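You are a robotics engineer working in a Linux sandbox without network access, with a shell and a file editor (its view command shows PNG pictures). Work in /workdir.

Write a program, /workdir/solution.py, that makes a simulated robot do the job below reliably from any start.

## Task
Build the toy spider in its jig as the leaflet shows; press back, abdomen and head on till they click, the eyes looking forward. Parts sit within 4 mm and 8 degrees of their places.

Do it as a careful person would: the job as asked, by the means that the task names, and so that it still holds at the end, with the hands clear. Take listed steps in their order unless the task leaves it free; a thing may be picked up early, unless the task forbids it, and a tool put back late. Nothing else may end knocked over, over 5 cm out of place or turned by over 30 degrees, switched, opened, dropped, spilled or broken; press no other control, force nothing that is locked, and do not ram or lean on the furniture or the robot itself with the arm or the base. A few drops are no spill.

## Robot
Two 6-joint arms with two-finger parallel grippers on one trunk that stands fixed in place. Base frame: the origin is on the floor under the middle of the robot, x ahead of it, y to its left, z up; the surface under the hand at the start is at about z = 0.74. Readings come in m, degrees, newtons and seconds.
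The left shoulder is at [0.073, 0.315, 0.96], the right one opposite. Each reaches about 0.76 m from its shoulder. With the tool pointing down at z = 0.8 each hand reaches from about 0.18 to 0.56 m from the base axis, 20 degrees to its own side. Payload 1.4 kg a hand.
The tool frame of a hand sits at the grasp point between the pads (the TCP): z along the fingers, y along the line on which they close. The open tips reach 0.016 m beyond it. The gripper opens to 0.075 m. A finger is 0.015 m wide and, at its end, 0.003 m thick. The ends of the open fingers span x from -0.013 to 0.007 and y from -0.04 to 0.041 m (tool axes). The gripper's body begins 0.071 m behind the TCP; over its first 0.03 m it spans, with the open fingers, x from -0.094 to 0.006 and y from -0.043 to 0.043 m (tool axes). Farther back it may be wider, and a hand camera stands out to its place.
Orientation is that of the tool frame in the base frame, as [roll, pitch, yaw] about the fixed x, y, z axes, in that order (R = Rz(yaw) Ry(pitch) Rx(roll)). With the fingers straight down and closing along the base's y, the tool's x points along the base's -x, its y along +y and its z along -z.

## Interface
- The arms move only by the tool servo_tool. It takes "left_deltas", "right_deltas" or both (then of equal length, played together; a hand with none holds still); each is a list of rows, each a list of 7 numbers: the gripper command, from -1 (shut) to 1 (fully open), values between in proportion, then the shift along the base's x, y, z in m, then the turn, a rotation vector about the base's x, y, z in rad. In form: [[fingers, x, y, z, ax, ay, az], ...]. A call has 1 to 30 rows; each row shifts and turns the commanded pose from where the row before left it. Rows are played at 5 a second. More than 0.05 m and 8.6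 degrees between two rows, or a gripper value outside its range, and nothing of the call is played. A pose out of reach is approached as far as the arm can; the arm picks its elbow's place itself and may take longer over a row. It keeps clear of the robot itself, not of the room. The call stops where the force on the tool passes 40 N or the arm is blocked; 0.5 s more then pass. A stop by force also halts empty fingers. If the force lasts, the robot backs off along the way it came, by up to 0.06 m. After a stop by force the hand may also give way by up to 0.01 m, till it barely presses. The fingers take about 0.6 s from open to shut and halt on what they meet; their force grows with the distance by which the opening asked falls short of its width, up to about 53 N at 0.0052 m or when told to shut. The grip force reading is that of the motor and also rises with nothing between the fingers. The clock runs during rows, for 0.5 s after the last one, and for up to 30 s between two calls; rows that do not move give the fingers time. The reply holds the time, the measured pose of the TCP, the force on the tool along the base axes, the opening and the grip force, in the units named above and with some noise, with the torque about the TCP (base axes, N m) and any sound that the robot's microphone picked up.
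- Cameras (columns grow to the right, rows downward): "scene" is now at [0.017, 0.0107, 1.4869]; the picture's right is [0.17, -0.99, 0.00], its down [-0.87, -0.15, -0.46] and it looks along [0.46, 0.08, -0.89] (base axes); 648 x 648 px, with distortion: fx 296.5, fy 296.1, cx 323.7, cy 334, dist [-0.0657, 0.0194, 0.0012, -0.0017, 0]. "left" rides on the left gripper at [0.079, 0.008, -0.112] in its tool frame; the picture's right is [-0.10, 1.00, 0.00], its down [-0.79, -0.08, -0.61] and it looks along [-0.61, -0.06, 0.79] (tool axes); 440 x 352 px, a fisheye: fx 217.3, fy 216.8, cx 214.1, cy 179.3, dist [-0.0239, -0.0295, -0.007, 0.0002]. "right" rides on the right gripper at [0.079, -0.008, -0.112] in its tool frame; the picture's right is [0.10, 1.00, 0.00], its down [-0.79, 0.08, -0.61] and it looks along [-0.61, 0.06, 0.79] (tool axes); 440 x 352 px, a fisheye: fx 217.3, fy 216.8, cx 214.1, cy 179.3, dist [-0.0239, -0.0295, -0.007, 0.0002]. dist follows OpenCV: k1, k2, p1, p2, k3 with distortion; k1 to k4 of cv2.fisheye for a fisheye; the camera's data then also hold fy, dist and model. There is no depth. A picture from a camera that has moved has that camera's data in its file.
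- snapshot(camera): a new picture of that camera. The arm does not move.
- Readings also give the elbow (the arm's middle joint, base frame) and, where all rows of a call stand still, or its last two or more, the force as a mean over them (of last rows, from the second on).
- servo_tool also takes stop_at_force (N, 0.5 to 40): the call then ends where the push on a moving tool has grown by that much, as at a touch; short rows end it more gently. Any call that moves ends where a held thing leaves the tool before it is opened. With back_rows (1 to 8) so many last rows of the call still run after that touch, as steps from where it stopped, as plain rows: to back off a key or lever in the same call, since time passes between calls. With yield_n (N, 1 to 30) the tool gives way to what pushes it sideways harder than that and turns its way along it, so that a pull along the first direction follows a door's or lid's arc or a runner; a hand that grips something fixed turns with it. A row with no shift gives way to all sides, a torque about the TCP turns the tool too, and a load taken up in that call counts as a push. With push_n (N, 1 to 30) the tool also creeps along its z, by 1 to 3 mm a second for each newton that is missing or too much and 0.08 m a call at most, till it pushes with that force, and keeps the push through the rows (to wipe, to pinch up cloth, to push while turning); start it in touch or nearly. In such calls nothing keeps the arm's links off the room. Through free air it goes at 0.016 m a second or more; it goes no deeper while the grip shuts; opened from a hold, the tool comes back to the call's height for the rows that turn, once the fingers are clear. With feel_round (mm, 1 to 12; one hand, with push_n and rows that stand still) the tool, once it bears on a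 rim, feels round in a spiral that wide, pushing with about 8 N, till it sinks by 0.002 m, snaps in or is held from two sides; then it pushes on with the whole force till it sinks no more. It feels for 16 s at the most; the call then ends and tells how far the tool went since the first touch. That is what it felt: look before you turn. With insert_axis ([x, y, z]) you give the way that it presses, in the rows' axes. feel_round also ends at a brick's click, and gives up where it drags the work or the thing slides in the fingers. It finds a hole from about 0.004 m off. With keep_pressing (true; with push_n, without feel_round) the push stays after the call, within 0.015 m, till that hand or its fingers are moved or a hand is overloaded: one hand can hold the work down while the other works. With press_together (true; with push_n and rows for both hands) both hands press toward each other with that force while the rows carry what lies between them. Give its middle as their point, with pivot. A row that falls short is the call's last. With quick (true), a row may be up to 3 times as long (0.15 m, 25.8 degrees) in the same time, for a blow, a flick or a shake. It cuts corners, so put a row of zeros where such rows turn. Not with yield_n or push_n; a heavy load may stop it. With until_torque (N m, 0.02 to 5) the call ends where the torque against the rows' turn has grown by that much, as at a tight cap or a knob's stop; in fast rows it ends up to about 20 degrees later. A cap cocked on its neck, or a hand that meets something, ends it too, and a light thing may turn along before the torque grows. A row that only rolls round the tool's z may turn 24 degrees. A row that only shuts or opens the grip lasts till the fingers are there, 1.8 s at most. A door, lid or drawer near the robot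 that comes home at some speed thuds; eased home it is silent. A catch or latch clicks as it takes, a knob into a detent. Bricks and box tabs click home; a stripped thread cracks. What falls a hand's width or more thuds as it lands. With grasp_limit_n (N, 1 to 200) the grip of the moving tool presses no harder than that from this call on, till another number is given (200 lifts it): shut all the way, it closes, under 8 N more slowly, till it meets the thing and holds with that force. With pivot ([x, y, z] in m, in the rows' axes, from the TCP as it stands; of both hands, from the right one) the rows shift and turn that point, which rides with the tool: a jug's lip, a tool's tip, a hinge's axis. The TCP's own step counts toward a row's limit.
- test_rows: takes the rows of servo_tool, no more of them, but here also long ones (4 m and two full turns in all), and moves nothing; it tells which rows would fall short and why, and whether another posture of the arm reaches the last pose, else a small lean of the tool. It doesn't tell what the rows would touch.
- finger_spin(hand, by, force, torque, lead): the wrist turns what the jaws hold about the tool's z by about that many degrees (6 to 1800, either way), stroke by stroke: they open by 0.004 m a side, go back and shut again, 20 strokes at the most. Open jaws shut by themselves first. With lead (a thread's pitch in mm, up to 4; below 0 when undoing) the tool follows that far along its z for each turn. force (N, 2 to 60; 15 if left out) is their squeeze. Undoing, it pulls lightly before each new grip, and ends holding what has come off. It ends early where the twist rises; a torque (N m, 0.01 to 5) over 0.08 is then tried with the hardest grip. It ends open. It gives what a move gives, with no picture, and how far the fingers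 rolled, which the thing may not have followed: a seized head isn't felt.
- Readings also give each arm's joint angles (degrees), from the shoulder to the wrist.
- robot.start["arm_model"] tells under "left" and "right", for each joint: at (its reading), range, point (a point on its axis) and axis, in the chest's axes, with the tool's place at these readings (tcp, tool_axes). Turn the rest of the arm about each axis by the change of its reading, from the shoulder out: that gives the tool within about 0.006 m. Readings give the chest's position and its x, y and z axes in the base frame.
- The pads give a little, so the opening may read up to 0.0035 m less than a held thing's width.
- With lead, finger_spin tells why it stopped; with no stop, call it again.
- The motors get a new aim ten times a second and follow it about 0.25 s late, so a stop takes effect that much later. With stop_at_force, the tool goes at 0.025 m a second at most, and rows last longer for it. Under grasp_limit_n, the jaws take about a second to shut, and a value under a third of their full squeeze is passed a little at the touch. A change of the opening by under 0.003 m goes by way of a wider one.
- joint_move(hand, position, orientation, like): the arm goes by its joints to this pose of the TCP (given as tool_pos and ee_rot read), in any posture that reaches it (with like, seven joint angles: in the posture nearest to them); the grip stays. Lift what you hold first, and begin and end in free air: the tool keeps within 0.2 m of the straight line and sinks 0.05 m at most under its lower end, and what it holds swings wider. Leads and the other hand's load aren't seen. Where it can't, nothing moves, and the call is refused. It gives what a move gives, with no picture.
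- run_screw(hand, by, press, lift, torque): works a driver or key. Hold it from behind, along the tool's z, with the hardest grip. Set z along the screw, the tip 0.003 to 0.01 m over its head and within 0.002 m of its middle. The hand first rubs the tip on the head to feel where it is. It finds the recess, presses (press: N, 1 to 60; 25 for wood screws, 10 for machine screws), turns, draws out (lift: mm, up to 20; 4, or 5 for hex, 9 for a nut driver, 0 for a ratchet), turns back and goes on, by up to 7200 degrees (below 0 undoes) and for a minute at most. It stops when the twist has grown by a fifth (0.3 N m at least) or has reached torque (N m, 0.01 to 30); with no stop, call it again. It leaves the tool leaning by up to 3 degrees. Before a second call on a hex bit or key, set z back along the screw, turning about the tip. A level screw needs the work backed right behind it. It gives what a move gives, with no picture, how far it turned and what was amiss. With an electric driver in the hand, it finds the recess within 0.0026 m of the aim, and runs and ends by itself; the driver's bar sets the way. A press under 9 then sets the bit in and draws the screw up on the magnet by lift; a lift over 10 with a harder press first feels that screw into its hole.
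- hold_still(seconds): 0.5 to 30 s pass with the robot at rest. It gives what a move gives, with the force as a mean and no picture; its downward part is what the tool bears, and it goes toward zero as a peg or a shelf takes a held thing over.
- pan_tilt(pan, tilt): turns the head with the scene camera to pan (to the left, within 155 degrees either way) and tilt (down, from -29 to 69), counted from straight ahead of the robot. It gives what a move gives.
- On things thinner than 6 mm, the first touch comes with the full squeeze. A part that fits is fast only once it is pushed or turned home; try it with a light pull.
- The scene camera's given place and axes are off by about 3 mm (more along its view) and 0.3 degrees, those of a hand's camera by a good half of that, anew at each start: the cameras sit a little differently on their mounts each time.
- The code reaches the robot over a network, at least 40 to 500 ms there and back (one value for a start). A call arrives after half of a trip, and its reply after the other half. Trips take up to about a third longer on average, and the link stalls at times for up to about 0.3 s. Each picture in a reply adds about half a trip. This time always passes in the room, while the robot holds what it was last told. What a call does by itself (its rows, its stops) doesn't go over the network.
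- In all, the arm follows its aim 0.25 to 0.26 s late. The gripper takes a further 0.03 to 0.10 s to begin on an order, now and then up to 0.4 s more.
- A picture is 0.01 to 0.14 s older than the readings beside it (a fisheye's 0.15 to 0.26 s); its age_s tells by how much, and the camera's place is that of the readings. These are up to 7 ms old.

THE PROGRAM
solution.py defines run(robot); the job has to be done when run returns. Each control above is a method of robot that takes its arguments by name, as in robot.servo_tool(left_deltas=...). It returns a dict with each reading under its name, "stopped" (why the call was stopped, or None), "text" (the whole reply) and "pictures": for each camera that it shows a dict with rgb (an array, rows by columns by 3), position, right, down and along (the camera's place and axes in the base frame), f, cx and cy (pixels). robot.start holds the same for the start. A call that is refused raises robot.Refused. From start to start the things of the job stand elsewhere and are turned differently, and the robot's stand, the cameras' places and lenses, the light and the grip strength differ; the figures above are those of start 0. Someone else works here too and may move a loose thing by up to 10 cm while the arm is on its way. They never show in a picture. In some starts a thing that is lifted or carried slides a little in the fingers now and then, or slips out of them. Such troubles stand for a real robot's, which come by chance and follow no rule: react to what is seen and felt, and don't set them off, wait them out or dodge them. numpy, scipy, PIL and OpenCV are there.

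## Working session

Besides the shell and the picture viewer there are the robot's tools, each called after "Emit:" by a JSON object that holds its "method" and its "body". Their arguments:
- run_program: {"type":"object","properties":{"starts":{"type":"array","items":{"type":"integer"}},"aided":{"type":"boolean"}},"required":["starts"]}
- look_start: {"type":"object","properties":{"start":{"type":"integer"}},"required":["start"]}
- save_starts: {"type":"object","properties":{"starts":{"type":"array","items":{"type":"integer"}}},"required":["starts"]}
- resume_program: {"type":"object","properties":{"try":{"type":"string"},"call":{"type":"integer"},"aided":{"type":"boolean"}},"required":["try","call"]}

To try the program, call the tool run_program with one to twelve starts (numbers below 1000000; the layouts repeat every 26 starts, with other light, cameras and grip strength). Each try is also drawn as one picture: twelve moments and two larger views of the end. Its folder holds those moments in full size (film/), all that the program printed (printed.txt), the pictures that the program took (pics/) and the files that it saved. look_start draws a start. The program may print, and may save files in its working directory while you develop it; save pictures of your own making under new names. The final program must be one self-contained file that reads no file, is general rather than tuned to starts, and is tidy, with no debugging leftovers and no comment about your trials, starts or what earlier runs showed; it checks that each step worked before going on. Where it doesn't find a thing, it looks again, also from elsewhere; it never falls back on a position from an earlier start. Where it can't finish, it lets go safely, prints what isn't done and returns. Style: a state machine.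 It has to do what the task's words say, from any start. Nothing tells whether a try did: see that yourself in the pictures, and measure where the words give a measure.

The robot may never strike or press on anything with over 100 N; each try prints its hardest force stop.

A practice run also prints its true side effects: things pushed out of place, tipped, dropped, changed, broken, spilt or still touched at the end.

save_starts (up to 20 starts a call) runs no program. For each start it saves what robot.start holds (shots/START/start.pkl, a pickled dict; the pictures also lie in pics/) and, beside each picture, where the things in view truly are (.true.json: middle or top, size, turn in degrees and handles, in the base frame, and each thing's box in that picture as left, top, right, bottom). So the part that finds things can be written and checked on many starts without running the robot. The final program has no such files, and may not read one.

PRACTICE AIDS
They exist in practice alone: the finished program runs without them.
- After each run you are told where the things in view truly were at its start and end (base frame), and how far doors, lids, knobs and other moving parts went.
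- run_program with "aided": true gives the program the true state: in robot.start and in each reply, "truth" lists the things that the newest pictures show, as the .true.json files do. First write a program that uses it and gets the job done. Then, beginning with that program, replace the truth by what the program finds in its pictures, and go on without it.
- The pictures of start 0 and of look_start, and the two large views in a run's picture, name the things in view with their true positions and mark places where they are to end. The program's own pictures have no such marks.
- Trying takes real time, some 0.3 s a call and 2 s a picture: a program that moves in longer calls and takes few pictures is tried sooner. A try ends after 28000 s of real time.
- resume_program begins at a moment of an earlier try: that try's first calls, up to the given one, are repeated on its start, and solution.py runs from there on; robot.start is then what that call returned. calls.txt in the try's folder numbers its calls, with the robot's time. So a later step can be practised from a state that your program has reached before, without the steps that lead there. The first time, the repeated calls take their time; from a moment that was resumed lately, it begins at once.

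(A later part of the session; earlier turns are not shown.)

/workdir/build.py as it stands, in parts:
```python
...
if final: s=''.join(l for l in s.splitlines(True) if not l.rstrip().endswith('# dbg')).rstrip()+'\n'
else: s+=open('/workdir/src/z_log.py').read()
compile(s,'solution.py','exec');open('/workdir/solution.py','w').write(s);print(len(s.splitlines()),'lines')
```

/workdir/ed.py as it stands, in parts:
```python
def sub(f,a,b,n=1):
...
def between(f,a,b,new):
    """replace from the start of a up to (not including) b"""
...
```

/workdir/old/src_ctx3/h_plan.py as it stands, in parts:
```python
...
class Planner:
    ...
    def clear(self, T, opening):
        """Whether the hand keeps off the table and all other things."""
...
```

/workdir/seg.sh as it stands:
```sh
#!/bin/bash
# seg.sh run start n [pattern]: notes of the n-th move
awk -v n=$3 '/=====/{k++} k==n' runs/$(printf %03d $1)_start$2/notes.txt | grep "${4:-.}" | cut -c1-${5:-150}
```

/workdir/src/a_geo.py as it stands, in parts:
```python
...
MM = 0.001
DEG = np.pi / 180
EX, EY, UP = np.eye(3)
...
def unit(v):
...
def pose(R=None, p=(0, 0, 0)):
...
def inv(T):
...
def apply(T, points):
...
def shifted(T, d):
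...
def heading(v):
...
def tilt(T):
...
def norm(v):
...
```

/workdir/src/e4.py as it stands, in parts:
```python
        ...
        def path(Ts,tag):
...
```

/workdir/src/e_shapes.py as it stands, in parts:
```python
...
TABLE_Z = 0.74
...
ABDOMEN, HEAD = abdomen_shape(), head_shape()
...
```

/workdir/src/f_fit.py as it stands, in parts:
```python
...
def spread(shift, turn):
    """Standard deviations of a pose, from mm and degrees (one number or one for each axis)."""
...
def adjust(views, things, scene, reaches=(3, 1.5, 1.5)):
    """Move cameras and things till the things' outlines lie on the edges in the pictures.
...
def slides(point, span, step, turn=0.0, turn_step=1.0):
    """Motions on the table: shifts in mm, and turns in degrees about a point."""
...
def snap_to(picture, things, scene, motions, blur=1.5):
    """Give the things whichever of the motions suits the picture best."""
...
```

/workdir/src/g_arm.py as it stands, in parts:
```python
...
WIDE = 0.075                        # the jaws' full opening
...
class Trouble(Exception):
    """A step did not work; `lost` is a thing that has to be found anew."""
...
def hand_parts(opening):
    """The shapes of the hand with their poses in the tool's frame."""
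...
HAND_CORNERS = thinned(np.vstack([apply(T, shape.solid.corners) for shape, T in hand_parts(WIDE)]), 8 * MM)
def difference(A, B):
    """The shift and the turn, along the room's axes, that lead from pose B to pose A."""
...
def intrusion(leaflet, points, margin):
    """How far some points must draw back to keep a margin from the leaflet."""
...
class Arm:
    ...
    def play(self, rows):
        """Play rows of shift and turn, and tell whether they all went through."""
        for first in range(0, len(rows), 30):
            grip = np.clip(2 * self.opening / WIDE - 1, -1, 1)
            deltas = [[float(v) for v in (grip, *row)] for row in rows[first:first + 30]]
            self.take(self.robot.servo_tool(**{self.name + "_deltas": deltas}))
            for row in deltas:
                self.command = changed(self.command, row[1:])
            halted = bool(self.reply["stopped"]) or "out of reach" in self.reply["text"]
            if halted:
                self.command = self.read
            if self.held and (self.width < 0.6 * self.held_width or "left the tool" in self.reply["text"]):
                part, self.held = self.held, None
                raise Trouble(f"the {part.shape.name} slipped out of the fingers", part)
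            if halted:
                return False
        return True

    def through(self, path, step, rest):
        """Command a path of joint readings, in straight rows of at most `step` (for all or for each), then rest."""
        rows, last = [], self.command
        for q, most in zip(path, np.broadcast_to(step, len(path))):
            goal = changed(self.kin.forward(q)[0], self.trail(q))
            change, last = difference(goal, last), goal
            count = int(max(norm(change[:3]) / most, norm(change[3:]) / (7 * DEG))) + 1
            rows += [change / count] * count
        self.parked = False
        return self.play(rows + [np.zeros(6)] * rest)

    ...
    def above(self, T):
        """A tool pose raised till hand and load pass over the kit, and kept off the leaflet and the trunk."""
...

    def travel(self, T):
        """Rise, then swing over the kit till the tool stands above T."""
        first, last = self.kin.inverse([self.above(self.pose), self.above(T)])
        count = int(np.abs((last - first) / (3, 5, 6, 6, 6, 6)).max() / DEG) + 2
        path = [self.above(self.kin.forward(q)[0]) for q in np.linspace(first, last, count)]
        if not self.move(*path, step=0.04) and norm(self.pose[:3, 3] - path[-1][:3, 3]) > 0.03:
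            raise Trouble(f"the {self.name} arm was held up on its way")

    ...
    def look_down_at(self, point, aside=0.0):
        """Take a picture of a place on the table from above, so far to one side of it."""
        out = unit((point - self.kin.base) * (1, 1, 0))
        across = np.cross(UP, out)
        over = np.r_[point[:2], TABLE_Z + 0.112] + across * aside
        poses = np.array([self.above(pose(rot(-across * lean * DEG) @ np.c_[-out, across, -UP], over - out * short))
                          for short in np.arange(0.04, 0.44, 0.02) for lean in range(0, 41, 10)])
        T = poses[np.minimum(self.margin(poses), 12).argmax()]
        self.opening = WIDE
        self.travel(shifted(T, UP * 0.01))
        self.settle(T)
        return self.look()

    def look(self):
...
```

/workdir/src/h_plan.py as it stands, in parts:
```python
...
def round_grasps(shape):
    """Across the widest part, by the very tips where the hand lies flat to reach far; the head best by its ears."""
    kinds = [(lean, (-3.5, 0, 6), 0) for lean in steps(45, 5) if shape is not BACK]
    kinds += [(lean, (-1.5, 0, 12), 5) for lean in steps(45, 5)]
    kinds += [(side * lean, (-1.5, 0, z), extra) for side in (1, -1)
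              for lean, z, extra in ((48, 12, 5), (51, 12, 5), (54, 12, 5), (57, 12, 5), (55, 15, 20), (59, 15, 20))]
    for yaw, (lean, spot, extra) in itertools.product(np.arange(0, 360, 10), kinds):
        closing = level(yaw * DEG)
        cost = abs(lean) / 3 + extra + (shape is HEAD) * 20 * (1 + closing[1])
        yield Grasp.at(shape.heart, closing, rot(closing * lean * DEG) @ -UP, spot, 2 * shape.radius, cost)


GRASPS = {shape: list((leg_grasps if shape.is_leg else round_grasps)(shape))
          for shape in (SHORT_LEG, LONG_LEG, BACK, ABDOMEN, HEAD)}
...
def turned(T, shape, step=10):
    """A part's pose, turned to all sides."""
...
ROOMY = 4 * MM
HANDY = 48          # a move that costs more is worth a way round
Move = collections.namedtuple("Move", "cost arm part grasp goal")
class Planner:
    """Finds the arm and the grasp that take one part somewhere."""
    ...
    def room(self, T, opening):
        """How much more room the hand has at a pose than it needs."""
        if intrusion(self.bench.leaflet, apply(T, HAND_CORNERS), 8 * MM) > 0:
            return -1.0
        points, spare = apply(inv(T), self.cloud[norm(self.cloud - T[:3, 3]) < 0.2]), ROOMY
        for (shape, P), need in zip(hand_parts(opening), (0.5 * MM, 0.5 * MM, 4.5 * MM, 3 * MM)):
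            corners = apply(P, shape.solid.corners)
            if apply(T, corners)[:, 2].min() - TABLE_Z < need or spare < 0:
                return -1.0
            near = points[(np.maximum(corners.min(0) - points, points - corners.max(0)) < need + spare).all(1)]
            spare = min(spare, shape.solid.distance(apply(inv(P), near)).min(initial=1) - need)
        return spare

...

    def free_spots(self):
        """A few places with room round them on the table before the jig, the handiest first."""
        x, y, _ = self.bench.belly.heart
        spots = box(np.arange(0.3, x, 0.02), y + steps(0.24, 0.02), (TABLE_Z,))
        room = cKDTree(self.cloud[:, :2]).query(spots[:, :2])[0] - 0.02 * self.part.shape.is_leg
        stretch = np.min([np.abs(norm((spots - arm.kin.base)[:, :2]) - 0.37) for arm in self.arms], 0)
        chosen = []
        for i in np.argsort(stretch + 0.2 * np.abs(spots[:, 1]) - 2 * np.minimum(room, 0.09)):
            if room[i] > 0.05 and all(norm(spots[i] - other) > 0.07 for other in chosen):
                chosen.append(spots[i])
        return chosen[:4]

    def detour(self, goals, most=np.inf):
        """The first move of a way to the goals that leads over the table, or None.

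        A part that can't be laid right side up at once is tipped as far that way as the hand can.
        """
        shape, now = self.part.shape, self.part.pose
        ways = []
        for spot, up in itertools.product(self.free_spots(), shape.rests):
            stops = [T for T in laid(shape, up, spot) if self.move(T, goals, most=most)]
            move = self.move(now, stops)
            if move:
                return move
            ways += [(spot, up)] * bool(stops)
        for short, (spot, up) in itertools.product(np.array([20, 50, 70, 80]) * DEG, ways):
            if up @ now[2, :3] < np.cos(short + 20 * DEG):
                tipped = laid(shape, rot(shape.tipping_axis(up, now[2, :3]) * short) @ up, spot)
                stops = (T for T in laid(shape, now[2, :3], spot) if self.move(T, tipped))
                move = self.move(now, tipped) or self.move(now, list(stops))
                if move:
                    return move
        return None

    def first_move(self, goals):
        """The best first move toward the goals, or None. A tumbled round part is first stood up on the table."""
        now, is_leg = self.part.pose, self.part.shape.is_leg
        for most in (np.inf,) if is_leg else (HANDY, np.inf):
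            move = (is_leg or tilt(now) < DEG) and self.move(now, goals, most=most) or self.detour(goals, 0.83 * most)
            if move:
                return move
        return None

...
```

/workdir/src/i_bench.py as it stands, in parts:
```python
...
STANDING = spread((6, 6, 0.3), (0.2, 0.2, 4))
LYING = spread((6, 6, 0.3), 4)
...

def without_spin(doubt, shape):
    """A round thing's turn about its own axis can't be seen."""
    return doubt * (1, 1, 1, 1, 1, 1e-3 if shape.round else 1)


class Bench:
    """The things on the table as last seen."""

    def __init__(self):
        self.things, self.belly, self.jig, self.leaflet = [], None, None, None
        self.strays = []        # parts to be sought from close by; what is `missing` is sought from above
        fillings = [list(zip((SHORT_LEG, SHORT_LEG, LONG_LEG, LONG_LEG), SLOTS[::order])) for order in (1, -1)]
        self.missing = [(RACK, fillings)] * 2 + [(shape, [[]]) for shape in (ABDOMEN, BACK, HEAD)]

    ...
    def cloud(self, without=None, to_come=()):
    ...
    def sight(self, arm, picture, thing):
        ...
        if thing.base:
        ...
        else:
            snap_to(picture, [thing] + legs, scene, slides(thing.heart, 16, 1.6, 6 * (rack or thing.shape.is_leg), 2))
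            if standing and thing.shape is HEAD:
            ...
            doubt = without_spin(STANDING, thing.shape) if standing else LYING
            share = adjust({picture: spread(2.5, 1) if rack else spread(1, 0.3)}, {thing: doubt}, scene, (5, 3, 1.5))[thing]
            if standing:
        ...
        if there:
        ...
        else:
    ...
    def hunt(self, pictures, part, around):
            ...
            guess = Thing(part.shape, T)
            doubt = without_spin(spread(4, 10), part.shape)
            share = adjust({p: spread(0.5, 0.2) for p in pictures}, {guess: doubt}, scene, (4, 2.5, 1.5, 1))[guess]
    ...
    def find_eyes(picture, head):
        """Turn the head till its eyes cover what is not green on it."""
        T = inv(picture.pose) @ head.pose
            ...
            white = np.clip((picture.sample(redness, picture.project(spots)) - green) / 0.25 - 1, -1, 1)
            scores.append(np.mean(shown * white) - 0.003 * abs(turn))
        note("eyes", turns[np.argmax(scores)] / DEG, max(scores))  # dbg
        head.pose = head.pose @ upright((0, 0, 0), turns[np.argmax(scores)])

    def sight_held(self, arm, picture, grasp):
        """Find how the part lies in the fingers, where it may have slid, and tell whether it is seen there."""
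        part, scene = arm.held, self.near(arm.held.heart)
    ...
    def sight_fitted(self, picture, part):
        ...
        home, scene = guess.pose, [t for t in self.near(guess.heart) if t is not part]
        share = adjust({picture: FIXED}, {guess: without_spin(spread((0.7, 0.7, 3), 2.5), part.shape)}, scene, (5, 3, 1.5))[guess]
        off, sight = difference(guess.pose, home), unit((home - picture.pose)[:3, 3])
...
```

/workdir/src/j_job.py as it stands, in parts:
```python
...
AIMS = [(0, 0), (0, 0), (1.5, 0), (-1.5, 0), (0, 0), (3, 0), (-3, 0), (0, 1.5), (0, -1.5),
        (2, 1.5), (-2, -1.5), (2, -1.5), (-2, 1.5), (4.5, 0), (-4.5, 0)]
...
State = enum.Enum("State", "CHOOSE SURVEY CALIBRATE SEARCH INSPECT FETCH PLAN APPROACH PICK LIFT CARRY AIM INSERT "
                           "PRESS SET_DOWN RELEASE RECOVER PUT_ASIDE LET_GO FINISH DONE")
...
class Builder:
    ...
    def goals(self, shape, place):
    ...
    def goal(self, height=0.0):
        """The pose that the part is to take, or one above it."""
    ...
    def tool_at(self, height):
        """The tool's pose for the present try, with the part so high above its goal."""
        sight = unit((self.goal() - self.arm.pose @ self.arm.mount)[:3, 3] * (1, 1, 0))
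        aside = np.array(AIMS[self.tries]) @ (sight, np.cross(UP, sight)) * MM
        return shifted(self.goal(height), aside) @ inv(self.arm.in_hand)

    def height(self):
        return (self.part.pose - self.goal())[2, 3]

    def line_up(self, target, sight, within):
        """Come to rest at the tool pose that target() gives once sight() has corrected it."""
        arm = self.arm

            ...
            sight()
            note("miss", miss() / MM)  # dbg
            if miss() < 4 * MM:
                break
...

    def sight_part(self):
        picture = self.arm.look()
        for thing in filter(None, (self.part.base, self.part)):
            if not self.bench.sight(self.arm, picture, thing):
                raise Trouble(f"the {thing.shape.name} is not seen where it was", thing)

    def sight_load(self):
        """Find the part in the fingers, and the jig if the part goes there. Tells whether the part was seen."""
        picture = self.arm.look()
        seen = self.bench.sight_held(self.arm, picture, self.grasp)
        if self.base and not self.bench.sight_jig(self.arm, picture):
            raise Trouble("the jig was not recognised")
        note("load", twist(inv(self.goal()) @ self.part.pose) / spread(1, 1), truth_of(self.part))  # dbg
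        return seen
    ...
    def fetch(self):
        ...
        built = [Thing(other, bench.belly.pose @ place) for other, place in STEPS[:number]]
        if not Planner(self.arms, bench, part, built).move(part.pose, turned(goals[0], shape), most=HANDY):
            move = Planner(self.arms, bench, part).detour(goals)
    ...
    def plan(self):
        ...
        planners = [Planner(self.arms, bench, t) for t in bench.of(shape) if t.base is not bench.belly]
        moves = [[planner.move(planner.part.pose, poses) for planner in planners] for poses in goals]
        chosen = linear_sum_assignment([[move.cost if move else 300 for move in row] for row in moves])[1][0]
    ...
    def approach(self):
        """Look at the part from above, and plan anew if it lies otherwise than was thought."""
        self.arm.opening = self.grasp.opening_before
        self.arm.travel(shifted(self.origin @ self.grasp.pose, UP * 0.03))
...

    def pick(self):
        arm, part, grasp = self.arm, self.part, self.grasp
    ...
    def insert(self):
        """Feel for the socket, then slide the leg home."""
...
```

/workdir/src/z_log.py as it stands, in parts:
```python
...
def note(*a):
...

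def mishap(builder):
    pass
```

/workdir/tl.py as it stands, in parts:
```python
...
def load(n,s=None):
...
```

View /workdir/v/a.png

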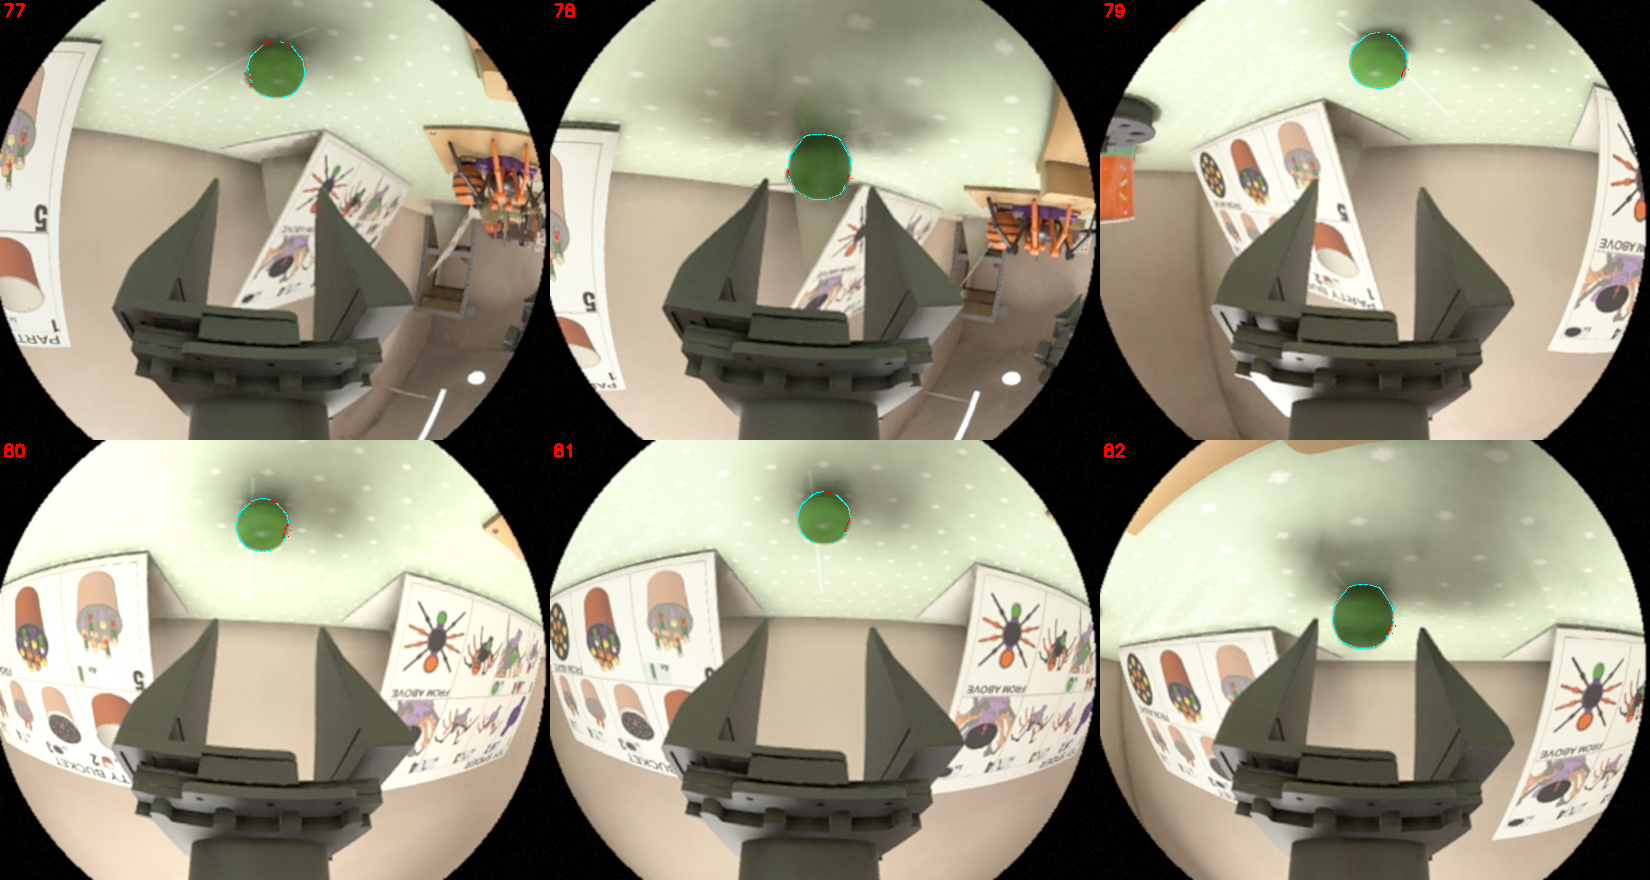

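```bash
cd /workdir && grep "^c30[0-9] \|^c29[4-9] " runs/015_start3/notes.txt | grep "PRESS\|TEXT\|FITTED [hb]\|STATE" | cut -c1-150; echo; grep "^c29[0-9] \|^c28[6-9] " runs/015_start17/notes.txt | grep "PRESS\|TEXT\|FITTED [hb]\|STATE" | cut -c1-150 | head -14; echo;  ./seg.sh 15 20 11 "PRESS \|load\|held\|TEXT\|FITTED head" 130| tail -32; grep -h "heard" runs/01[1245]_*/notes.txt | sed 's/.*heard/heard/' | sort | uniq -c
```

```text
c294 p91 STATE PRESS t=612
c295 p91 PRESS 0 3.00 6.71 6.77
c296 p91 PRESS 0 0.00 5.70 9.28
c298 p91 STATE AIM t=619
c300 p92 STATE PRESS t=622
c301 p92 PRESS 1 3.00 6.21 8.01
c302 p92 PRESS 1 0.00 0.38 5.63
c303 p92 TEXT None heard: snap
c303 p92 PRESS 1 -3.00 -0.83 6.27
c303 p92 STATE RELEASE t=629
c307 p93 FITTED head 0.87 [-1.5 -0.5  1.2 -0.1 -1.1 -0.9] TRUE d[ 1.6 -2.2 -1.8] z0.774 dyaw 0 tilt 0
c307 p93 STATE CHOOSE t=634
c307 p93 STATE INSPECT t=634
c308 p93 TEXT None heard: pop

c286 p91 STATE PRESS t=533
c287 p91 PRESS 0 3.00 3.17 1.31
c288 p91 PRESS 0 0.00 0.88 1.72
c289 p91 TEXT None heard: snap
c289 p91 PRESS 0 -3.00 -1.32 3.75
c289 p91 STATE RELEASE t=538
c292 p92 FITTED head 0.85 [-0.1  0.7 -2.3  1.   2.   0.9] TRUE d[ 2.2 -2.5  1.7] z0.774 dyaw -2 tilt 0
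c292 p92 STATE CHOOSE t=542
c292 p92 STATE INSPECT t=542
c293 p92 TEXT None heard: pop
c295 p93 FITTED back 0.69 [ 0.2  0.   1.  -1.7  1.8  0. ] TRUE d[ 1.4 -1.2  3. ] z0.785 dyaw -11 tilt 3
c295 p93 FITTED head 0.86 [-1.7  2.6  4.5  0.4  1.   0.9] TRUE d[ 2.3 -2.8  0.9] z0.78 dyaw -2 tilt 3
c295 p93 STATE FINISH t=547

c278 p92 held 0.95 [ 0.3  0.2 -0.1  0.1 -0.8 -0.1] 32.00
c280 p93 held 0.96 [ 0.4  0.2 -0.1  1.  -0.6 -0.5] 32.00
c280 p93 load [ 3.5 -1.8 63.2  1.3 -0.4  0.1] TRUE d[ 3.1 -1.9 -0.8] z0.837 dyaw 0 tilt 1
c282 p94 held 0.82 [ 1.1  0.2 -1.1  1.  -1.3 -0.7] 32.00
c282 p94 load [ 0.3  0.5 16.4 -0.3  0.6  0.3] TRUE d[ 4.5 -1.4 -0.9] z0.79 dyaw 0 tilt 1
c282 p94 STATE PRESS t=600
c283 p94 PRESS 0 3.00 7.11 9.09
c287 p95 held 0.93 [ 1.   0.2 -1.   1.5 -0.8 -0.8] 32.00
c287 p95 load [ 1.2  1.  13.8  0.7 -0.5 -0.4] TRUE d[ 3.5 -1.7 -0.4] z0.788 dyaw 1 tilt 1
c289 p95 STATE PRESS t=619
c290 p95 PRESS 1 3.00 6.79 10.04
c294 p96 held 0.89 [ 1.1  0.2 -1.2  1.8 -0.9 -1. ] 32.00
c294 p96 load [-1.5 -1.2 15.6  0.1  0.3 -0.4] TRUE d[ 4.2 -1.4 -0.2] z0.79 dyaw 1 tilt 1
c294 p96 STATE PRESS t=628
c295 p96 PRESS 2 3.00 8.50 4.88
c296 p96 PRESS 2 0.00 8.18 5.92
c297 p96 PRESS 2 -3.00 7.50 9.81
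c301 p97 held 0.88 [ 0.9  0.2 -0.9  1.7 -0.2 -1.3] 32.00
c301 p97 load [ 1.7  0.3 14.3  0.6 -0.5  0.3] TRUE d[ 4.1 -1.2 -0.9] z0.788 dyaw 0 tilt 2
c301 p97 STATE PRESS t=642
c302 p97 PRESS 3 3.00 2.87 1.88
c303 p97 TEXT None heard: snap
c303 p97 PRESS 3 0.00 0.07 3.90
c306 p98 FITTED head 0.93 [-0.7 -0.7  0.4 -0.  -1.   1.1] TRUE d[ 2.5 -1.4 -1. ] z0.774 dyaw -0 tilt 0
c309 p99 FITTED head 0.92 [-0.1 -1.3 -0.3 -0.8  0.4  0.3] TRUE d[ 1.3 -1.5 -0.3] z0.774 dyaw 1 tilt 0
      2 heard: pop
     62 heard: snap
      3 heard: snap | stops so far: 8, the hardest at 50 N
```

```bash
cd /workdir && cat > t9.py <<'EOF'
from dev import *
np.set_printoptions(precision=1,suppress=True,linewidth=200)
import collections;G=collections.defaultdict(list)
for d in sorted(sum((glob.glob(f'runs/{int(r):03d}_*') for r in sys.argv[1:]),[])):
    for n,m in enumerate(pickle.load(open(d+'/pecks.pkl','rb'))):
        ev=m['ev']
        if not any(e['k']=='PRESS' for e in ev): continue
        for e in ev:
            out=unit((e['goal']-e['tool']@e['mount'])[:3,3]*(1,1,0));F=np.array([out,np.cross(UP,out),UP]);e['tip']=F@(e['part']-e['goal'])[:3,3]/MM;rad=heading(F@(e['goal'][:3,3]-e['base']))/DEG
        P=[i for i,e in enumerate(ev) if e['k']=='PRESS' and ev[i-1]['k']!='PRESS'];last=[e for e in ev if e['k']=='PRESS'][-1]
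        if len(P)==1 and ev[P[0]]['push']<4.5: G[m['head'][1]].append(np.r_[ev[P[0]-1]['tip'][:2],ev[P[0]]['tip'][:2],last['tip'],last['push']]);continue
        print(d[5:],m['head'][1],m['head'][2],round(m['head'][-1]),'rad',round(rad),*[f"{ev[i-1]['tip'][:2]}>{ev[i]['tip']}{ev[i]['push']:.0f}N" for i in P[:4]],'end',last['tip'])
for k in G: print(k,len(G[k]),np.mean(G[k],0),np.std(G[k],0))
EOF
python3 t9.py 14 15; grep -h -A1 " eyes " runs/01[45]_*/notes.txt | grep -v "^--" | paste - - | sed 's/.* eyes \([-0-9.]*\) \([-0-9.]*\).*dyaw \([-0-9]*\).*/\2:\3/' | sort -n | tr '\n' ' '
```

```text
014_start11 head left 20 rad -17 [ 0.1 -0.3]>[-0.7 -0.1  6.8]6N end [-1.2  0.2  0.5]
014_start12 abdomen left 20 rad 1 [ 0.3 -0. ]>[-0.2  0.   5.8]6N end [-0.4 -0.5 -0.7]
014_start13 back left 0 rad 78 [ 0. -0.]>[0.5 0.7 3.5]3N [-0.4 -0.1]>[0.2 0.3 3.3]2N [ 0.8 -0. ]>[0.8 0.4 2.2]2N [-1.7  0.1]>[-2.8  0.9  4.9]6N end [ 3.6 -0.9 -4.8]
014_start13 abdomen left 20 rad -31 [0.8 0.2]>[-0.4 -1.1  6.1]6N end [ 0.  -0.3 -0.8]
014_start14 abdomen left 40 rad 23 [0.7 0. ]>[ 1.6 -0.2  5.1]7N end [ 1.6 -1.3 -1.7]
014_start15 abdomen right 45 rad -23 [-0.1  0.1]>[1.  0.7 5.9]6N [ 0.3 -0.4]>[0.5 0.8 5.9]5N [1.8 0. ]>[1.9 0.7 6.3]6N [-1.2  0.1]>[-1.  -0.1  3.1]2N end [ 0.3 -0.4 -1.7]
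014_start15 head right 10 rad 34 [0.3 0.1]>[ 0.4 -0.6  7.4]10N [ 0.1 -0.5]>[-1.3  0.3  2.7]2N end [-1.7 -0.  -0.3]
014_start2 abdomen right 30 rad -7 [-0.1 -0.4]>[ 1.3 -0.1  5.6]5N end [ 0.1 -0.1 -1.2]
014_start5 abdomen left 35 rad 13 [ 0.3 -0. ]>[0.3 0.6 5.2]7N [-0.5  0.1]>[ 0.  -0.5  3.2]3N end [ 0.  -0.1 -1.5]
014_start6 abdomen right 35 rad -3 [ 0.4 -0. ]>[ 1.1 -0.6  6.3]7N [-0.6 -0.3]>[-0.4  0.3  2.8]4N end [-0.5  0.2 -1.2]
014_start7 back left 0 rad -94 [-0.1  0.6]>[-1.2  1.4  4.2]4N [-0.2  0.7]>[ 1.1 -0.4  2.2]1N end [ 0.6  0.1 -5. ]
014_start7 head left 30 rad -22 [ 0.2 -0.5]>[0.1 0.1 6.5]12N [0.6 0.2]>[2.4 0.3 7.1]15N [ 1.8 -0.2]>[ 3.4 -0.7  7.4]14N [-1.2 -0.1]>[-1.9  0.2  2.7]2N end [-2.5 -0.  -0. ]
014_start8 head right 40 rad -44 [-0.   0.1]>[0.7 1.6 6.7]5N [-0.5  0.5]>[1.5 1.9 6.9]7N [0.3 0.5]>[4.5 0.4 8.5]8N [-1.3  0.3]>[-1.2  1.1  5.8]6N end [1.  3.1 5.9]
015_start17 back left 25 rad 8 [0.2 0.4]>[ 0.  -0.7  5.1]6N end [-0.4 -0.9 -0.3]
015_start20 head right 51 rad 22 [-0.5 -0.3]>[ 0.7 -0.6  7.1]9N [-0.4  0.7]>[-0.1 -0.2  6.8]10N [1.8 0.5]>[6.3 1.8 8.5]5N [-1.7  0.4]>[-2.   0.2  2.9]2N end [-1.8  0.6  0.1]
015_start24 abdomen left 40 rad 27 [-0.   0.3]>[-0.2 -0.2  5.3]6N end [ 0.1 -0.9 -1.4]
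015_start24 head right 20 rad 19 [ 0.  -0.6]>[-0.1  0.1  5.3]6N end [-0.4  0.1 -1.5]
015_start3 back right 20 rad -43 [ 0.1 -0.4]>[-0.8  0.1  4.9]6N end [-0.3 -0.2 -0.6]
015_start3 head left 25 rad -48 [-1.1  0.5]>[-0.7 -0.7  6.7]7N [0.5 0.1]>[-0.5 -0.1  6.2]8N end [-1.5 -0.2 -0.8]
back 14 [ 0.1  0.1  1.1 -0.   1.2 -0.2 -2.2  4. ] [0.5 0.3 0.9 0.4 0.9 0.5 1.1 1.3]
abdomen 9 [-0.2 -0.1  0.   0.1  0.5  0.  -1.2  5.3] [0.6 0.5 0.5 0.4 0.7 0.7 0.3 0.8]
head 10 [ 0.   0.2 -0.9 -0.1 -1.1  0.1  0.2  3.5] [0.5 0.4 0.9 0.4 1.  0.5 1.3 1.3]
0.06:-124 0.07:-66 0.08:-34 0.08:-59 0.08:-77 0.09:-53 0.10:-113 0.11:25 0.13:21 0.21:-3 0.22:0 0.24:-0 0.28:-1 0.28:1 0.33:2 0.35:-1 0.36:0 0.36:1 0.37:1 0.42:-1 0.42:-1 0.43:-1 0.43:0 0.45:-0 0.46:-0 0.46:-0 0.47:-1 0.47:0 0.48:0 0.49:-0 0.49:-0 0.49:0 0.50:0 0.52:-0 0.52:1 0.53:-1 0.53:-1 0.53:0 0.53:1 0.54:1 0.55:0 0.55:1 0.56:-0 0.57:1 0.58:-2 0.58:0 0.58:2 0.59:0 0.60:0 0.61:-1 0.63:-0 0.64:0 0.66:0 0.70:0 0.75:0 
```

```bash
cd /workdir && awk '/===== back left True/{k=1} /===== abd/{k=0} k' runs/014_start13/notes.txt | grep "PRESS [0-9]\|held\|TEXT\|FITTED\|load" | cut -c1-120 | tail -52
```

```text
c212 p68 load [-2.9 -0.2 17.4  0.8 -0.3 -0.3] TRUE d[-4.3 -1.3  3.6] z0.802 dyaw -127 tilt 3
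c215 p68 PRESS 0 3.00 3.55 3.04
c216 p68 PRESS 0 0.00 -1.28 1.87
c217 p68 PRESS 0 -3.00 -2.59 3.51
c218 p68 PRESS 0 -6.00 -3.49 7.27
c219 p68 PRESS 0 -9.00 -4.29 11.74
c220 p68 PRESS 0 -12.00 -5.00 15.75
c223 p69 held 0.67 [ 0.9  0.2  0.2  0.7 -4.4 -0.4] 54.60
c223 p69 load [ 0.5  0.5 12.6  0.4  0.5 -0. ] TRUE d[-3.8 -1.7  4.4] z0.798 dyaw -127 tilt 3
c225 p69 PRESS 1 3.00 3.30 2.01
c226 p69 PRESS 1 0.00 -0.20 1.82
c227 p69 PRESS 1 -3.00 -2.51 3.93
c228 p69 PRESS 1 -6.00 -3.21 7.23
c229 p69 PRESS 1 -9.00 -3.91 9.44
c230 p69 PRESS 1 -12.00 -4.41 14.68
c233 p70 held 0.68 [ 1.4  0.3 -0.3  0.8 -4.5 -0.3] 54.60
c233 p70 load [-0.6  0.8 15.4  0.1  0.1  0.2] TRUE d[-4.7 -1.5  3.6] z0.8 dyaw -126 tilt 4
c236 p70 PRESS 2 3.00 2.19 1.58
c237 p70 PRESS 2 0.00 -1.23 1.96
c238 p70 PRESS 2 -3.00 -1.74 5.53
c239 p70 PRESS 2 -6.00 -2.84 7.45
c240 p70 PRESS 2 -9.00 -3.15 12.11
c241 p70 PRESS 2 -12.00 -3.74 15.13
c244 p71 held 0.63 [ 1.   0.5 -0.8  0.9 -3.1 -0.3] 54.60
c244 p71 load [ 1.6 -0.6 15.9 -0.2 -1.2  0. ] TRUE d[-4.4 -1.6  3.1] z0.8 dyaw -127 tilt 4
c245 p71 PRESS 3 3.00 4.89 6.20
c246 p71 PRESS 3 0.00 4.39 8.99
c247 p71 PRESS 3 -3.00 3.78 10.96
c248 p71 PRESS 3 -6.00 2.97 14.16
c249 p71 PRESS 3 -9.00 2.36 18.07
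c250 p71 PRESS 3 -12.00 1.54 22.99
c253 p72 held 0.72 [ 1.1  0.7 -0.7  0.8 -3.5 -0.2] 54.60
c253 p72 load [ 1.1  0.5 14.   0.   0.1 -0.5] TRUE d[-4.7 -1.3  3. ] z0.798 dyaw -127 tilt 2
c257 p72 PRESS 4 3.00 4.59 4.95
c258 p72 PRESS 4 0.00 3.99 8.63
c259 p72 PRESS 4 -3.00 3.28 11.67
c260 p72 PRESS 4 -6.00 2.56 14.46
c261 p72 PRESS 4 -9.00 2.04 17.18
c262 p72 PRESS 4 -12.00 1.34 22.49
c265 p73 held 0.70 [ 1.3  0.5 -1.4  0.8 -2.6 -0.1] 54.60
c265 p73 load [-0.7  0.2 14.7 -0.4 -1.   0.1] TRUE d[-4.1 -2.1  3.3] z0.799 dyaw -126 tilt 3
c269 p73 PRESS 5 3.00 1.62 1.14
c270 p73 PRESS 5 0.00 -0.49 1.55
c271 p73 PRESS 5 -3.00 -2.30 4.77
c272 p73 PRESS 5 -6.00 -3.30 7.95
c273 p73 PRESS 5 -9.00 -3.80 10.80
c274 p73 TEXT None heard: snap
c274 p73 PRESS 5 -12.00 -4.79 15.27
c275 p74 held 0.55 [ 0.5  0.   0.1  1.2 -2.5 -0.1] 54.60
c275 p74 load [-1.9  0.8 -4.6  0.7  0.4 -0.2] TRUE d[-3.7 -1.2  4.6] z0.781 dyaw -127 tilt 1
c279 p75 FITTED back 0.69 [-0.9 -0.4 -3.8  1.5 -1.6 -0. ] TRUE d[-4.5 -2.2  3.8] z0.781 dyaw -127 tilt 0
c279 p75 NOT FITTED
```

```bash
cd /workdir && for d in runs/015_*; do awk -v d=${d#runs/015_start} '/=====/{n=$4" "$5" "$NF} / held /{h=$0} / load /{l=$0} /STATE PRESS/{if(n!=o)print d,n,h,l;o=n}' $d/notes.txt | sed 's/c[0-9]* p[0-9]* //g' | cut -c1-175; done
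```

```text
17 back left 24.99 held 0.79 [ 0.3  0.1 -0.8 -0.5 -0.5 -0. ] 54.80 load [ 1.5 -0.7 17.1  0.2 -0.6  0.1] TRUE d[ 3.3 -1.8 -0.1] z0.798 dyaw -9 tilt 0
17 abdomen left 39.99 held 0.88 [ 0.8  0.1 -0.5 -0.1  0.7 -0. ] 48.00 load [-1.4 -1.9 13.9 -0.1  0.5 -0.5] TRUE d[ 2.9 -2.2  1.1] z0.797 dyaw -100 tilt 1
17 head left 15.00 held 0.78 [-0.1  0.2 -0.6 -0.5  1.9 -0.1] 32.80 load [-2.1  1.3 15.7 -0.5 -0.1  1.3] TRUE d[ 2.6 -2.7  0.7] z0.791 dyaw -0 tilt 1
19 back left 20.00 held 0.86 [-0.1  0.1 -1.  -0.2 -0.2 -0.3] 53.60 load [-2.   1.6 15.8  0.1  0.7  0.2] TRUE d[-2.3 -1.5  0.2] z0.797 dyaw 171 tilt 0
20 back left 5.01 held 0.73 [ 0.3  0.2 -2.2 -0.5 -0.7 -0.1] 54.00 load [ 0.6  1.1 16.2  0.2 -1.6 -0.5] TRUE d[ 1.5 -2.2 -0.2] z0.797 dyaw 72 tilt 2
20 abdomen left 30.00 held 0.93 [-0.4 -0.  -0.6 -0.1  0.3 -0.3] 48.40 load [ 1.4  0.7 15.7 -0.1 -0.1 -0.3] TRUE d[ 1.7 -1.6  1.3] z0.799 dyaw -15 tilt 1
20 head right 51.00 held 0.82 [ 1.1  0.2 -1.1  1.  -1.3 -0.7] 32.00 load [ 0.3  0.5 16.4 -0.3  0.6  0.3] TRUE d[ 4.5 -1.4 -0.9] z0.79 dyaw 0 tilt 1
22 back right 20.00 held 0.57 [-0.5 -0.1  0.4 -0.2 -0.9  0.2] 54.60 load [-1.2  2.4 13.6 -0.2 -0.3  0.3] TRUE d[-10.7  -4.8   0.4] z0.795 dyaw -95 tilt 1
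22 abdomen right 30.00 held 0.92 [-0.6 -0.3  1.3 -0.5  0.4  0.5] 47.10 load [-1.8  0.8 16.  -0.1 -0.3  0.1] TRUE d[-9.2 -5.4  0. ] z0.798 dyaw -13 tilt 1
22 head right 15.00 held 0.93 [ 3.  -0.1 -4.4 -0.2  2.7  0.8] 32.50 load [ 0.5  1.9 14.3 -0.1 -0.3  0.3] TRUE d[-9.6 -4.4  0.1] z0.789 dyaw 1 tilt 2
24 back left 39.99 held 0.85 [ 0.5  0.1 -0.7 -0.3  0.3  0.1] 54.20 load [ 2.4  0.5 15.   0.  -0.3  1. ] TRUE d[-1.4 -4.8 -0. ] z0.796 dyaw -28 tilt 1
24 abdomen left 40.00 held 0.85 [-0.2 -0.2 -0.9 -0.2  0.4 -0.1] 47.10 load [ 1.1  1.  12.5 -0.3 -0.  -0.3] TRUE d[-1.2 -5.8  0.5] z0.795 dyaw 67 tilt 0
24 head right 20.00 held 0.84 [ 0.5  0.2 -2.3  1.3  2.1  0.9] 32.50 load [-0.2  1.4 11.8  0.4 -0.4  0.8] TRUE d[-1.6 -5.6  0.7] z0.787 dyaw 1 tilt 0
3 back right 20.01 held 0.68 [-0.7 -0.2 -0.5  0.2  0.3  0.2] 53.70 load [ 2.7 -0.9 14.2 -0.   0.2  0.2] TRUE d[-0.3 -2.3 -0.2] z0.795 dyaw 155 tilt 0
3 abdomen right 30.00 held 0.95 [-0.4  0.5  0.6  0.4  0.1 -0.1] 46.90 load [ 0.4 -1.4 16.2  0.4  0.   0.3] TRUE d[ 0.5 -2.5 -0.2] z0.798 dyaw 17 tilt 0
3 head left 25.00 held 0.79 [ 0.8  0.2 -3.4  0.3  1.5  0.4] 32.50 load [-1.3  1.2 13.6  0.6 -0.1  0.4] TRUE d[ 0.9 -2.4 -0.2] z0.788 dyaw 1 tilt 0
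```

```bash
cd /workdir && cat > /tmp/e.py <<'EOF'
import sys; sys.path.insert(0,'/workdir')
from ed import *
# ---- arm
between('g_arm.py','''            halted = bool''','''    def through(''','''            short = "out of reach" in self.reply["text"]
            if short or self.reply["stopped"]:
                self.command = self.read
            if self.held and (self.width < 0.6 * self.held_width or "left the tool" in self.reply["text"]):
                part, self.held = self.held, None
                raise Trouble(f"the {part.shape.name} slipped out of the fingers", part)
            if short:
                return False
            if self.reply["stopped"]:
                raise Trouble(f"the {self.name} arm met something")
        return True

''')
sub('g_arm.py','''        rows, last = [], self.command
        for q, most in zip(path, ''','''        rows, last = [], self.command
        for q, most in zip(np.clip(path, *(self.kin.limits + (2 * DEG, -2 * DEG)).T), ''')
between('g_arm.py','''    def travel(''','''        first, last =''','''    def travel(self, T, opening=None):
        """Rise, then swing over the kit till the tool stands above T. The jaws change only once they are clear."""
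        if opening is not None:
            if opening != self.opening and self.above(self.pose)[2, 3] > self.pose[2, 3] + 5 * MM:
                self.move(self.above(self.pose), step=0.02, rest=0)
            self.opening = opening
''')
sub('g_arm.py','''        self.opening = WIDE
        self.travel(shifted(T, UP * 0.01))''','''        self.travel(shifted(T, UP * 0.01), 0.01)''')
sub('g_arm.py','np.arange(0.04, 0.44, 0.02)','np.arange(0.02, 0.44, 0.02)')
# ---- planner
sub('h_plan.py','cost = abs(lean) / 3 + extra + ','cost = abs(lean + 15) / 3 + extra + ')
sub('h_plan.py','HANDY = 48','HANDY = 43')
sub('h_plan.py','self.detour(goals, 0.83 * most)','self.detour(goals, most - 8)')
between('h_plan.py','''        """How much more room''','''            near = ''','''        """How much more room the hand has at a pose than it needs."""
        points, spare = apply(inv(T), self.cloud[norm(self.cloud - T[:3, 3]) < 0.2]), ROOMY
        spare -= intrusion(self.bench.leaflet, apply(T, HAND_CORNERS), 8 * MM + ROOMY)
        for (shape, P), need in zip(hand_parts(opening), (0.5 * MM, 0.5 * MM, 4.5 * MM, 3 * MM)):
            corners = apply(P, shape.solid.corners)
            spare = min(spare, apply(T, corners)[:, 2].min() - TABLE_Z - need)
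            if spare < -ROOMY:
                break
''')
sub('h_plan.py','''    def free_spots(self):''','''    def fitting(self, start, goals, most=np.inf):
        """The cheapest move on to the belly, or None. A round part must stand upright, and the head face the camera."""
        shape = self.part.shape
        grasps = [g for g in GRASPS[shape] if shape is not HEAD or abs(heading(g.pose[:, 0])) < 85 * DEG]
        return self.move(start, goals, grasps, most) if shape.is_leg or tilt(start) < DEG else None

    def free_spots(self):''')
sub('h_plan.py','if self.move(T, goals, most=most)]','if self.fitting(T, goals, most)]')
between('h_plan.py','''        """The best first move''','''            if move:
                return move
        return None

    def aside''','''        """The best first move toward the goals, or None."""
        for most in (np.inf,) if self.part.shape.is_leg else (HANDY, np.inf):
            move = self.fitting(self.part.pose, goals, most) or self.detour(goals, most - 8)
''')
# ---- bench
between('i_bench.py','''def without_spin''','''class Bench''','''def without_spin(doubt, blank):
    """The turn about its own axis can't be seen of a thing that shows no marks."""
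    return doubt * (1, 1, 1, 1, 1, 1e-3 if blank else 1)


''')
between('i_bench.py','''            snap_to(picture, [thing] + legs''','''            share = adjust({picture: spread(2.5, 1) if rack''','''            snap_to(picture, [thing] + legs, scene, slides(thing.heart, 22 if rack else 36, 2, 6 * (rack or thing.shape.is_leg), 2))
            blank = not self.find_eyes(picture, thing) if standing and thing.shape is HEAD else thing.shape.round
            thing.pivot = pose(thing.pose[:3, :3].T, thing.shape.heart)
            doubt = without_spin(STANDING, blank) if standing else LYING
''')
sub('i_bench.py','without_spin(spread(4, 10), part.shape)','without_spin(spread(4, 10), part.shape.round)')
sub('i_bench.py','2.5), part.shape)}','2.5), part.shape.round)}')
sub('i_bench.py','"""Turn the head till its eyes cover what is not green on it."""','"""Turn the head till its eyes cover what is not green on it, and tell whether they show."""')
sub('i_bench.py','- 0.003 * abs(turn))','- 0.04 * min(abs(turn), 1))')
sub('i_bench.py','''turns[np.argmax(scores)])

''','''turns[np.argmax(scores)])
        return max(scores) > 0.17

''')
# ---- job
between('j_job.py','AIMS = ','TOUCH =','''AIMS = [(0, 0), (-1, 0), (0, 0), (-2, 0), (1.5, 0), (-1, 1), (-1, -1), (-3, 0), (0.5, 1.5), (0.5, -1.5),
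        (-2, 1.5), (-2, -1.5), (3, 0), (-4.5, 0)]
''')
between('j_job.py','''        """The tool's pose for the present try''','''    def height(''','''        """The tool's pose for the present try, with the part so high above its goal.

        The aim is a little short where a touch would push the part away from the hand, as when the hand lies flat.
        """
        T = self.goal(height) @ inv(self.arm.in_hand)
        short = max(np.interp(tilt(-T) / DEG, (40, 60), (0, 2.2)), 1.2 * (self.grasp.width < 0.01 or self.part.shape is HEAD))
        sight = unit((self.goal() - T @ self.arm.mount)[:3, 3] * (1, 1, 0))
        along, across = AIMS[self.tries]
        return shifted(T, ((along - short) * sight + across * np.cross(UP, sight)) * MM)

''')
between('j_job.py','    def sight_part(','    def sight_load','''    def sight_part(self):
        """Find the part where it stands, and tell whether that is about as was thought."""
        picture, before = self.arm.look(), self.part.pose
        for thing in filter(None, (self.part.base, self.part)):
            if not self.bench.sight(self.arm, picture, thing):
                raise Trouble(f"the {thing.shape.name} is not seen where it was", thing)
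        change = difference(self.part.pose, before)
        return norm(change[:3]) < 0.012 and norm(change[3:]) < 12 * DEG

''')
sub('j_job.py','''            sight()
            note("miss"''','''            if not sight():
                raise Trouble(f"the {self.part.shape.name} does not lie as was thought")
            note("miss"''')
sub('j_job.py','''built).move(part.pose, turned(goals[0], shape), most=HANDY):''','''built).move(part.pose, turned(goals[0], shape), most=HANDY):''')
sub('j_job.py','planner.move(planner.part.pose, poses)','planner.fitting(planner.part.pose, poses)')
between('j_job.py','''        self.arm.opening = self.grasp.opening_before''','''    def pick(''','''        self.arm.travel(shifted(self.origin @ self.grasp.pose, UP * 0.03), self.grasp.opening_before)
        return State.PICK if self.sight_part() else State.CHOOSE

''')
sub('j_job.py','''        note("load", twist''','''        if Planner([self.arm], self.bench, self.part).room(self.goal() @ inv(self.arm.in_hand), self.arm.width) < -3 * MM:
            raise Trouble(f"the {self.part.shape.name} has slid too far in the fingers")
        note("load", twist''')
sub('z_log.py','''

def mishap(builder):
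    pass
''','''

if "mishap" not in globals():
    def mishap(builder):
        pass
''')
EOF
python3 /tmp/e.py; python3 build.py src/m1.py; (python3 sim_plan.py $(seq 0 12) > /tmp/p1 2>&1 & python3 sim_plan.py $(seq 13 25) > /tmp/p2 2>&1; wait); cat /tmp/p1 /tmp/p2 | sed 's/ [LR]r[1-4][0-9]//g' | cut -c1-200 | tail -30
```

```text
1884 lines
 0 Rr56 Lr51 Rr51 RS37 bL15/18 aL35/10 hL15/1  38treat i 6
 1 bL48~/65 RF20 LS41 bL30/35 aR40/19 hL20/7  18ball of 9
 2 Rr51 bR15/16 aR30/7 hR15/4  75ball of 5
 3 Rr51 bR15/16 aR30/7 hL45~/27 hL20/7  112ball of 6
 4 Lr56 bL35/37 aL30/7 hR45~/39 hL10/10  110ball of 8
 5 Rr51 RS37 bR40/36 aL35/12 hL15/4  39treat i 4
 6 bR48~/61 LF15 RS49 Rr51 bL20/23 aR35/11 hL30/10  172ball of 10
 7 bL54~/81 Rr51 RS41 bL0/15 aL40/21 hL30/6  64treat i 7
 8 RF20 LS49 bL30/31 aR45/19 hR45~/33 hL20/12  32ball of 8
 9 RF10 bL20/19 aL30/10 hR15~/17 hR15/4  73ball of 8
10 aR30~/6 Rr51 Rr61 Rr51 RS49 Lr60 bL35/36 aL48/34 hR15~/18 hL20/34  18treat i 10
11 RF20 LF20 bL30/30 aR40/19 hL20/5  73ball of 5
12 Rr51 RS41 bL20/20 aL30/7 hL10/22  44treat i 3
13 bL5/13 aL30/7 hL15/4  136ball of 7
14 RS37 bL15/16 aL30/17 hL15/4  61ball of 4
15 RF10 Rr56 bL40/37 aR45/22 hR15/4  123ball of 3
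16 RS37 bL15/14 aR40/14 hL20/31  106ball of 5
17 hR45~/54 Rr51 RS37 bL25/25 aL40/14 hL15/5  44treat i 4
18 aR57~/26 RS38 LS39 bL30/30 aL40/19 hL30/8  23ball of 11
19 RS37 LF10 bL20/19 aL30/10 hR20~/21 hR15/4  81ball of 8
20 Rr51 RS38 bL10/13 aL30/7 hR51/21  57treat i 5
21 hR54~/58 Lr51 Rr51 LS41 bR30/27 aR40/14 hL30/7  193window  6
22 bR40~/58 LF20 LF15 bR15/19 aR30/8 hR20~/14 hR15/3  176treat i 12
23 bL48~/63 hR57~/66 Lr56 bL25/29 aR45/28 hL15/2  112ball of 7
24 RS39 Rr60 bL45/42 aR45/19 hR25/7  45treat i 6
25 RF10 bL20/19 aR48/31 hR45~/24 hL10/20  72ball of 5
```

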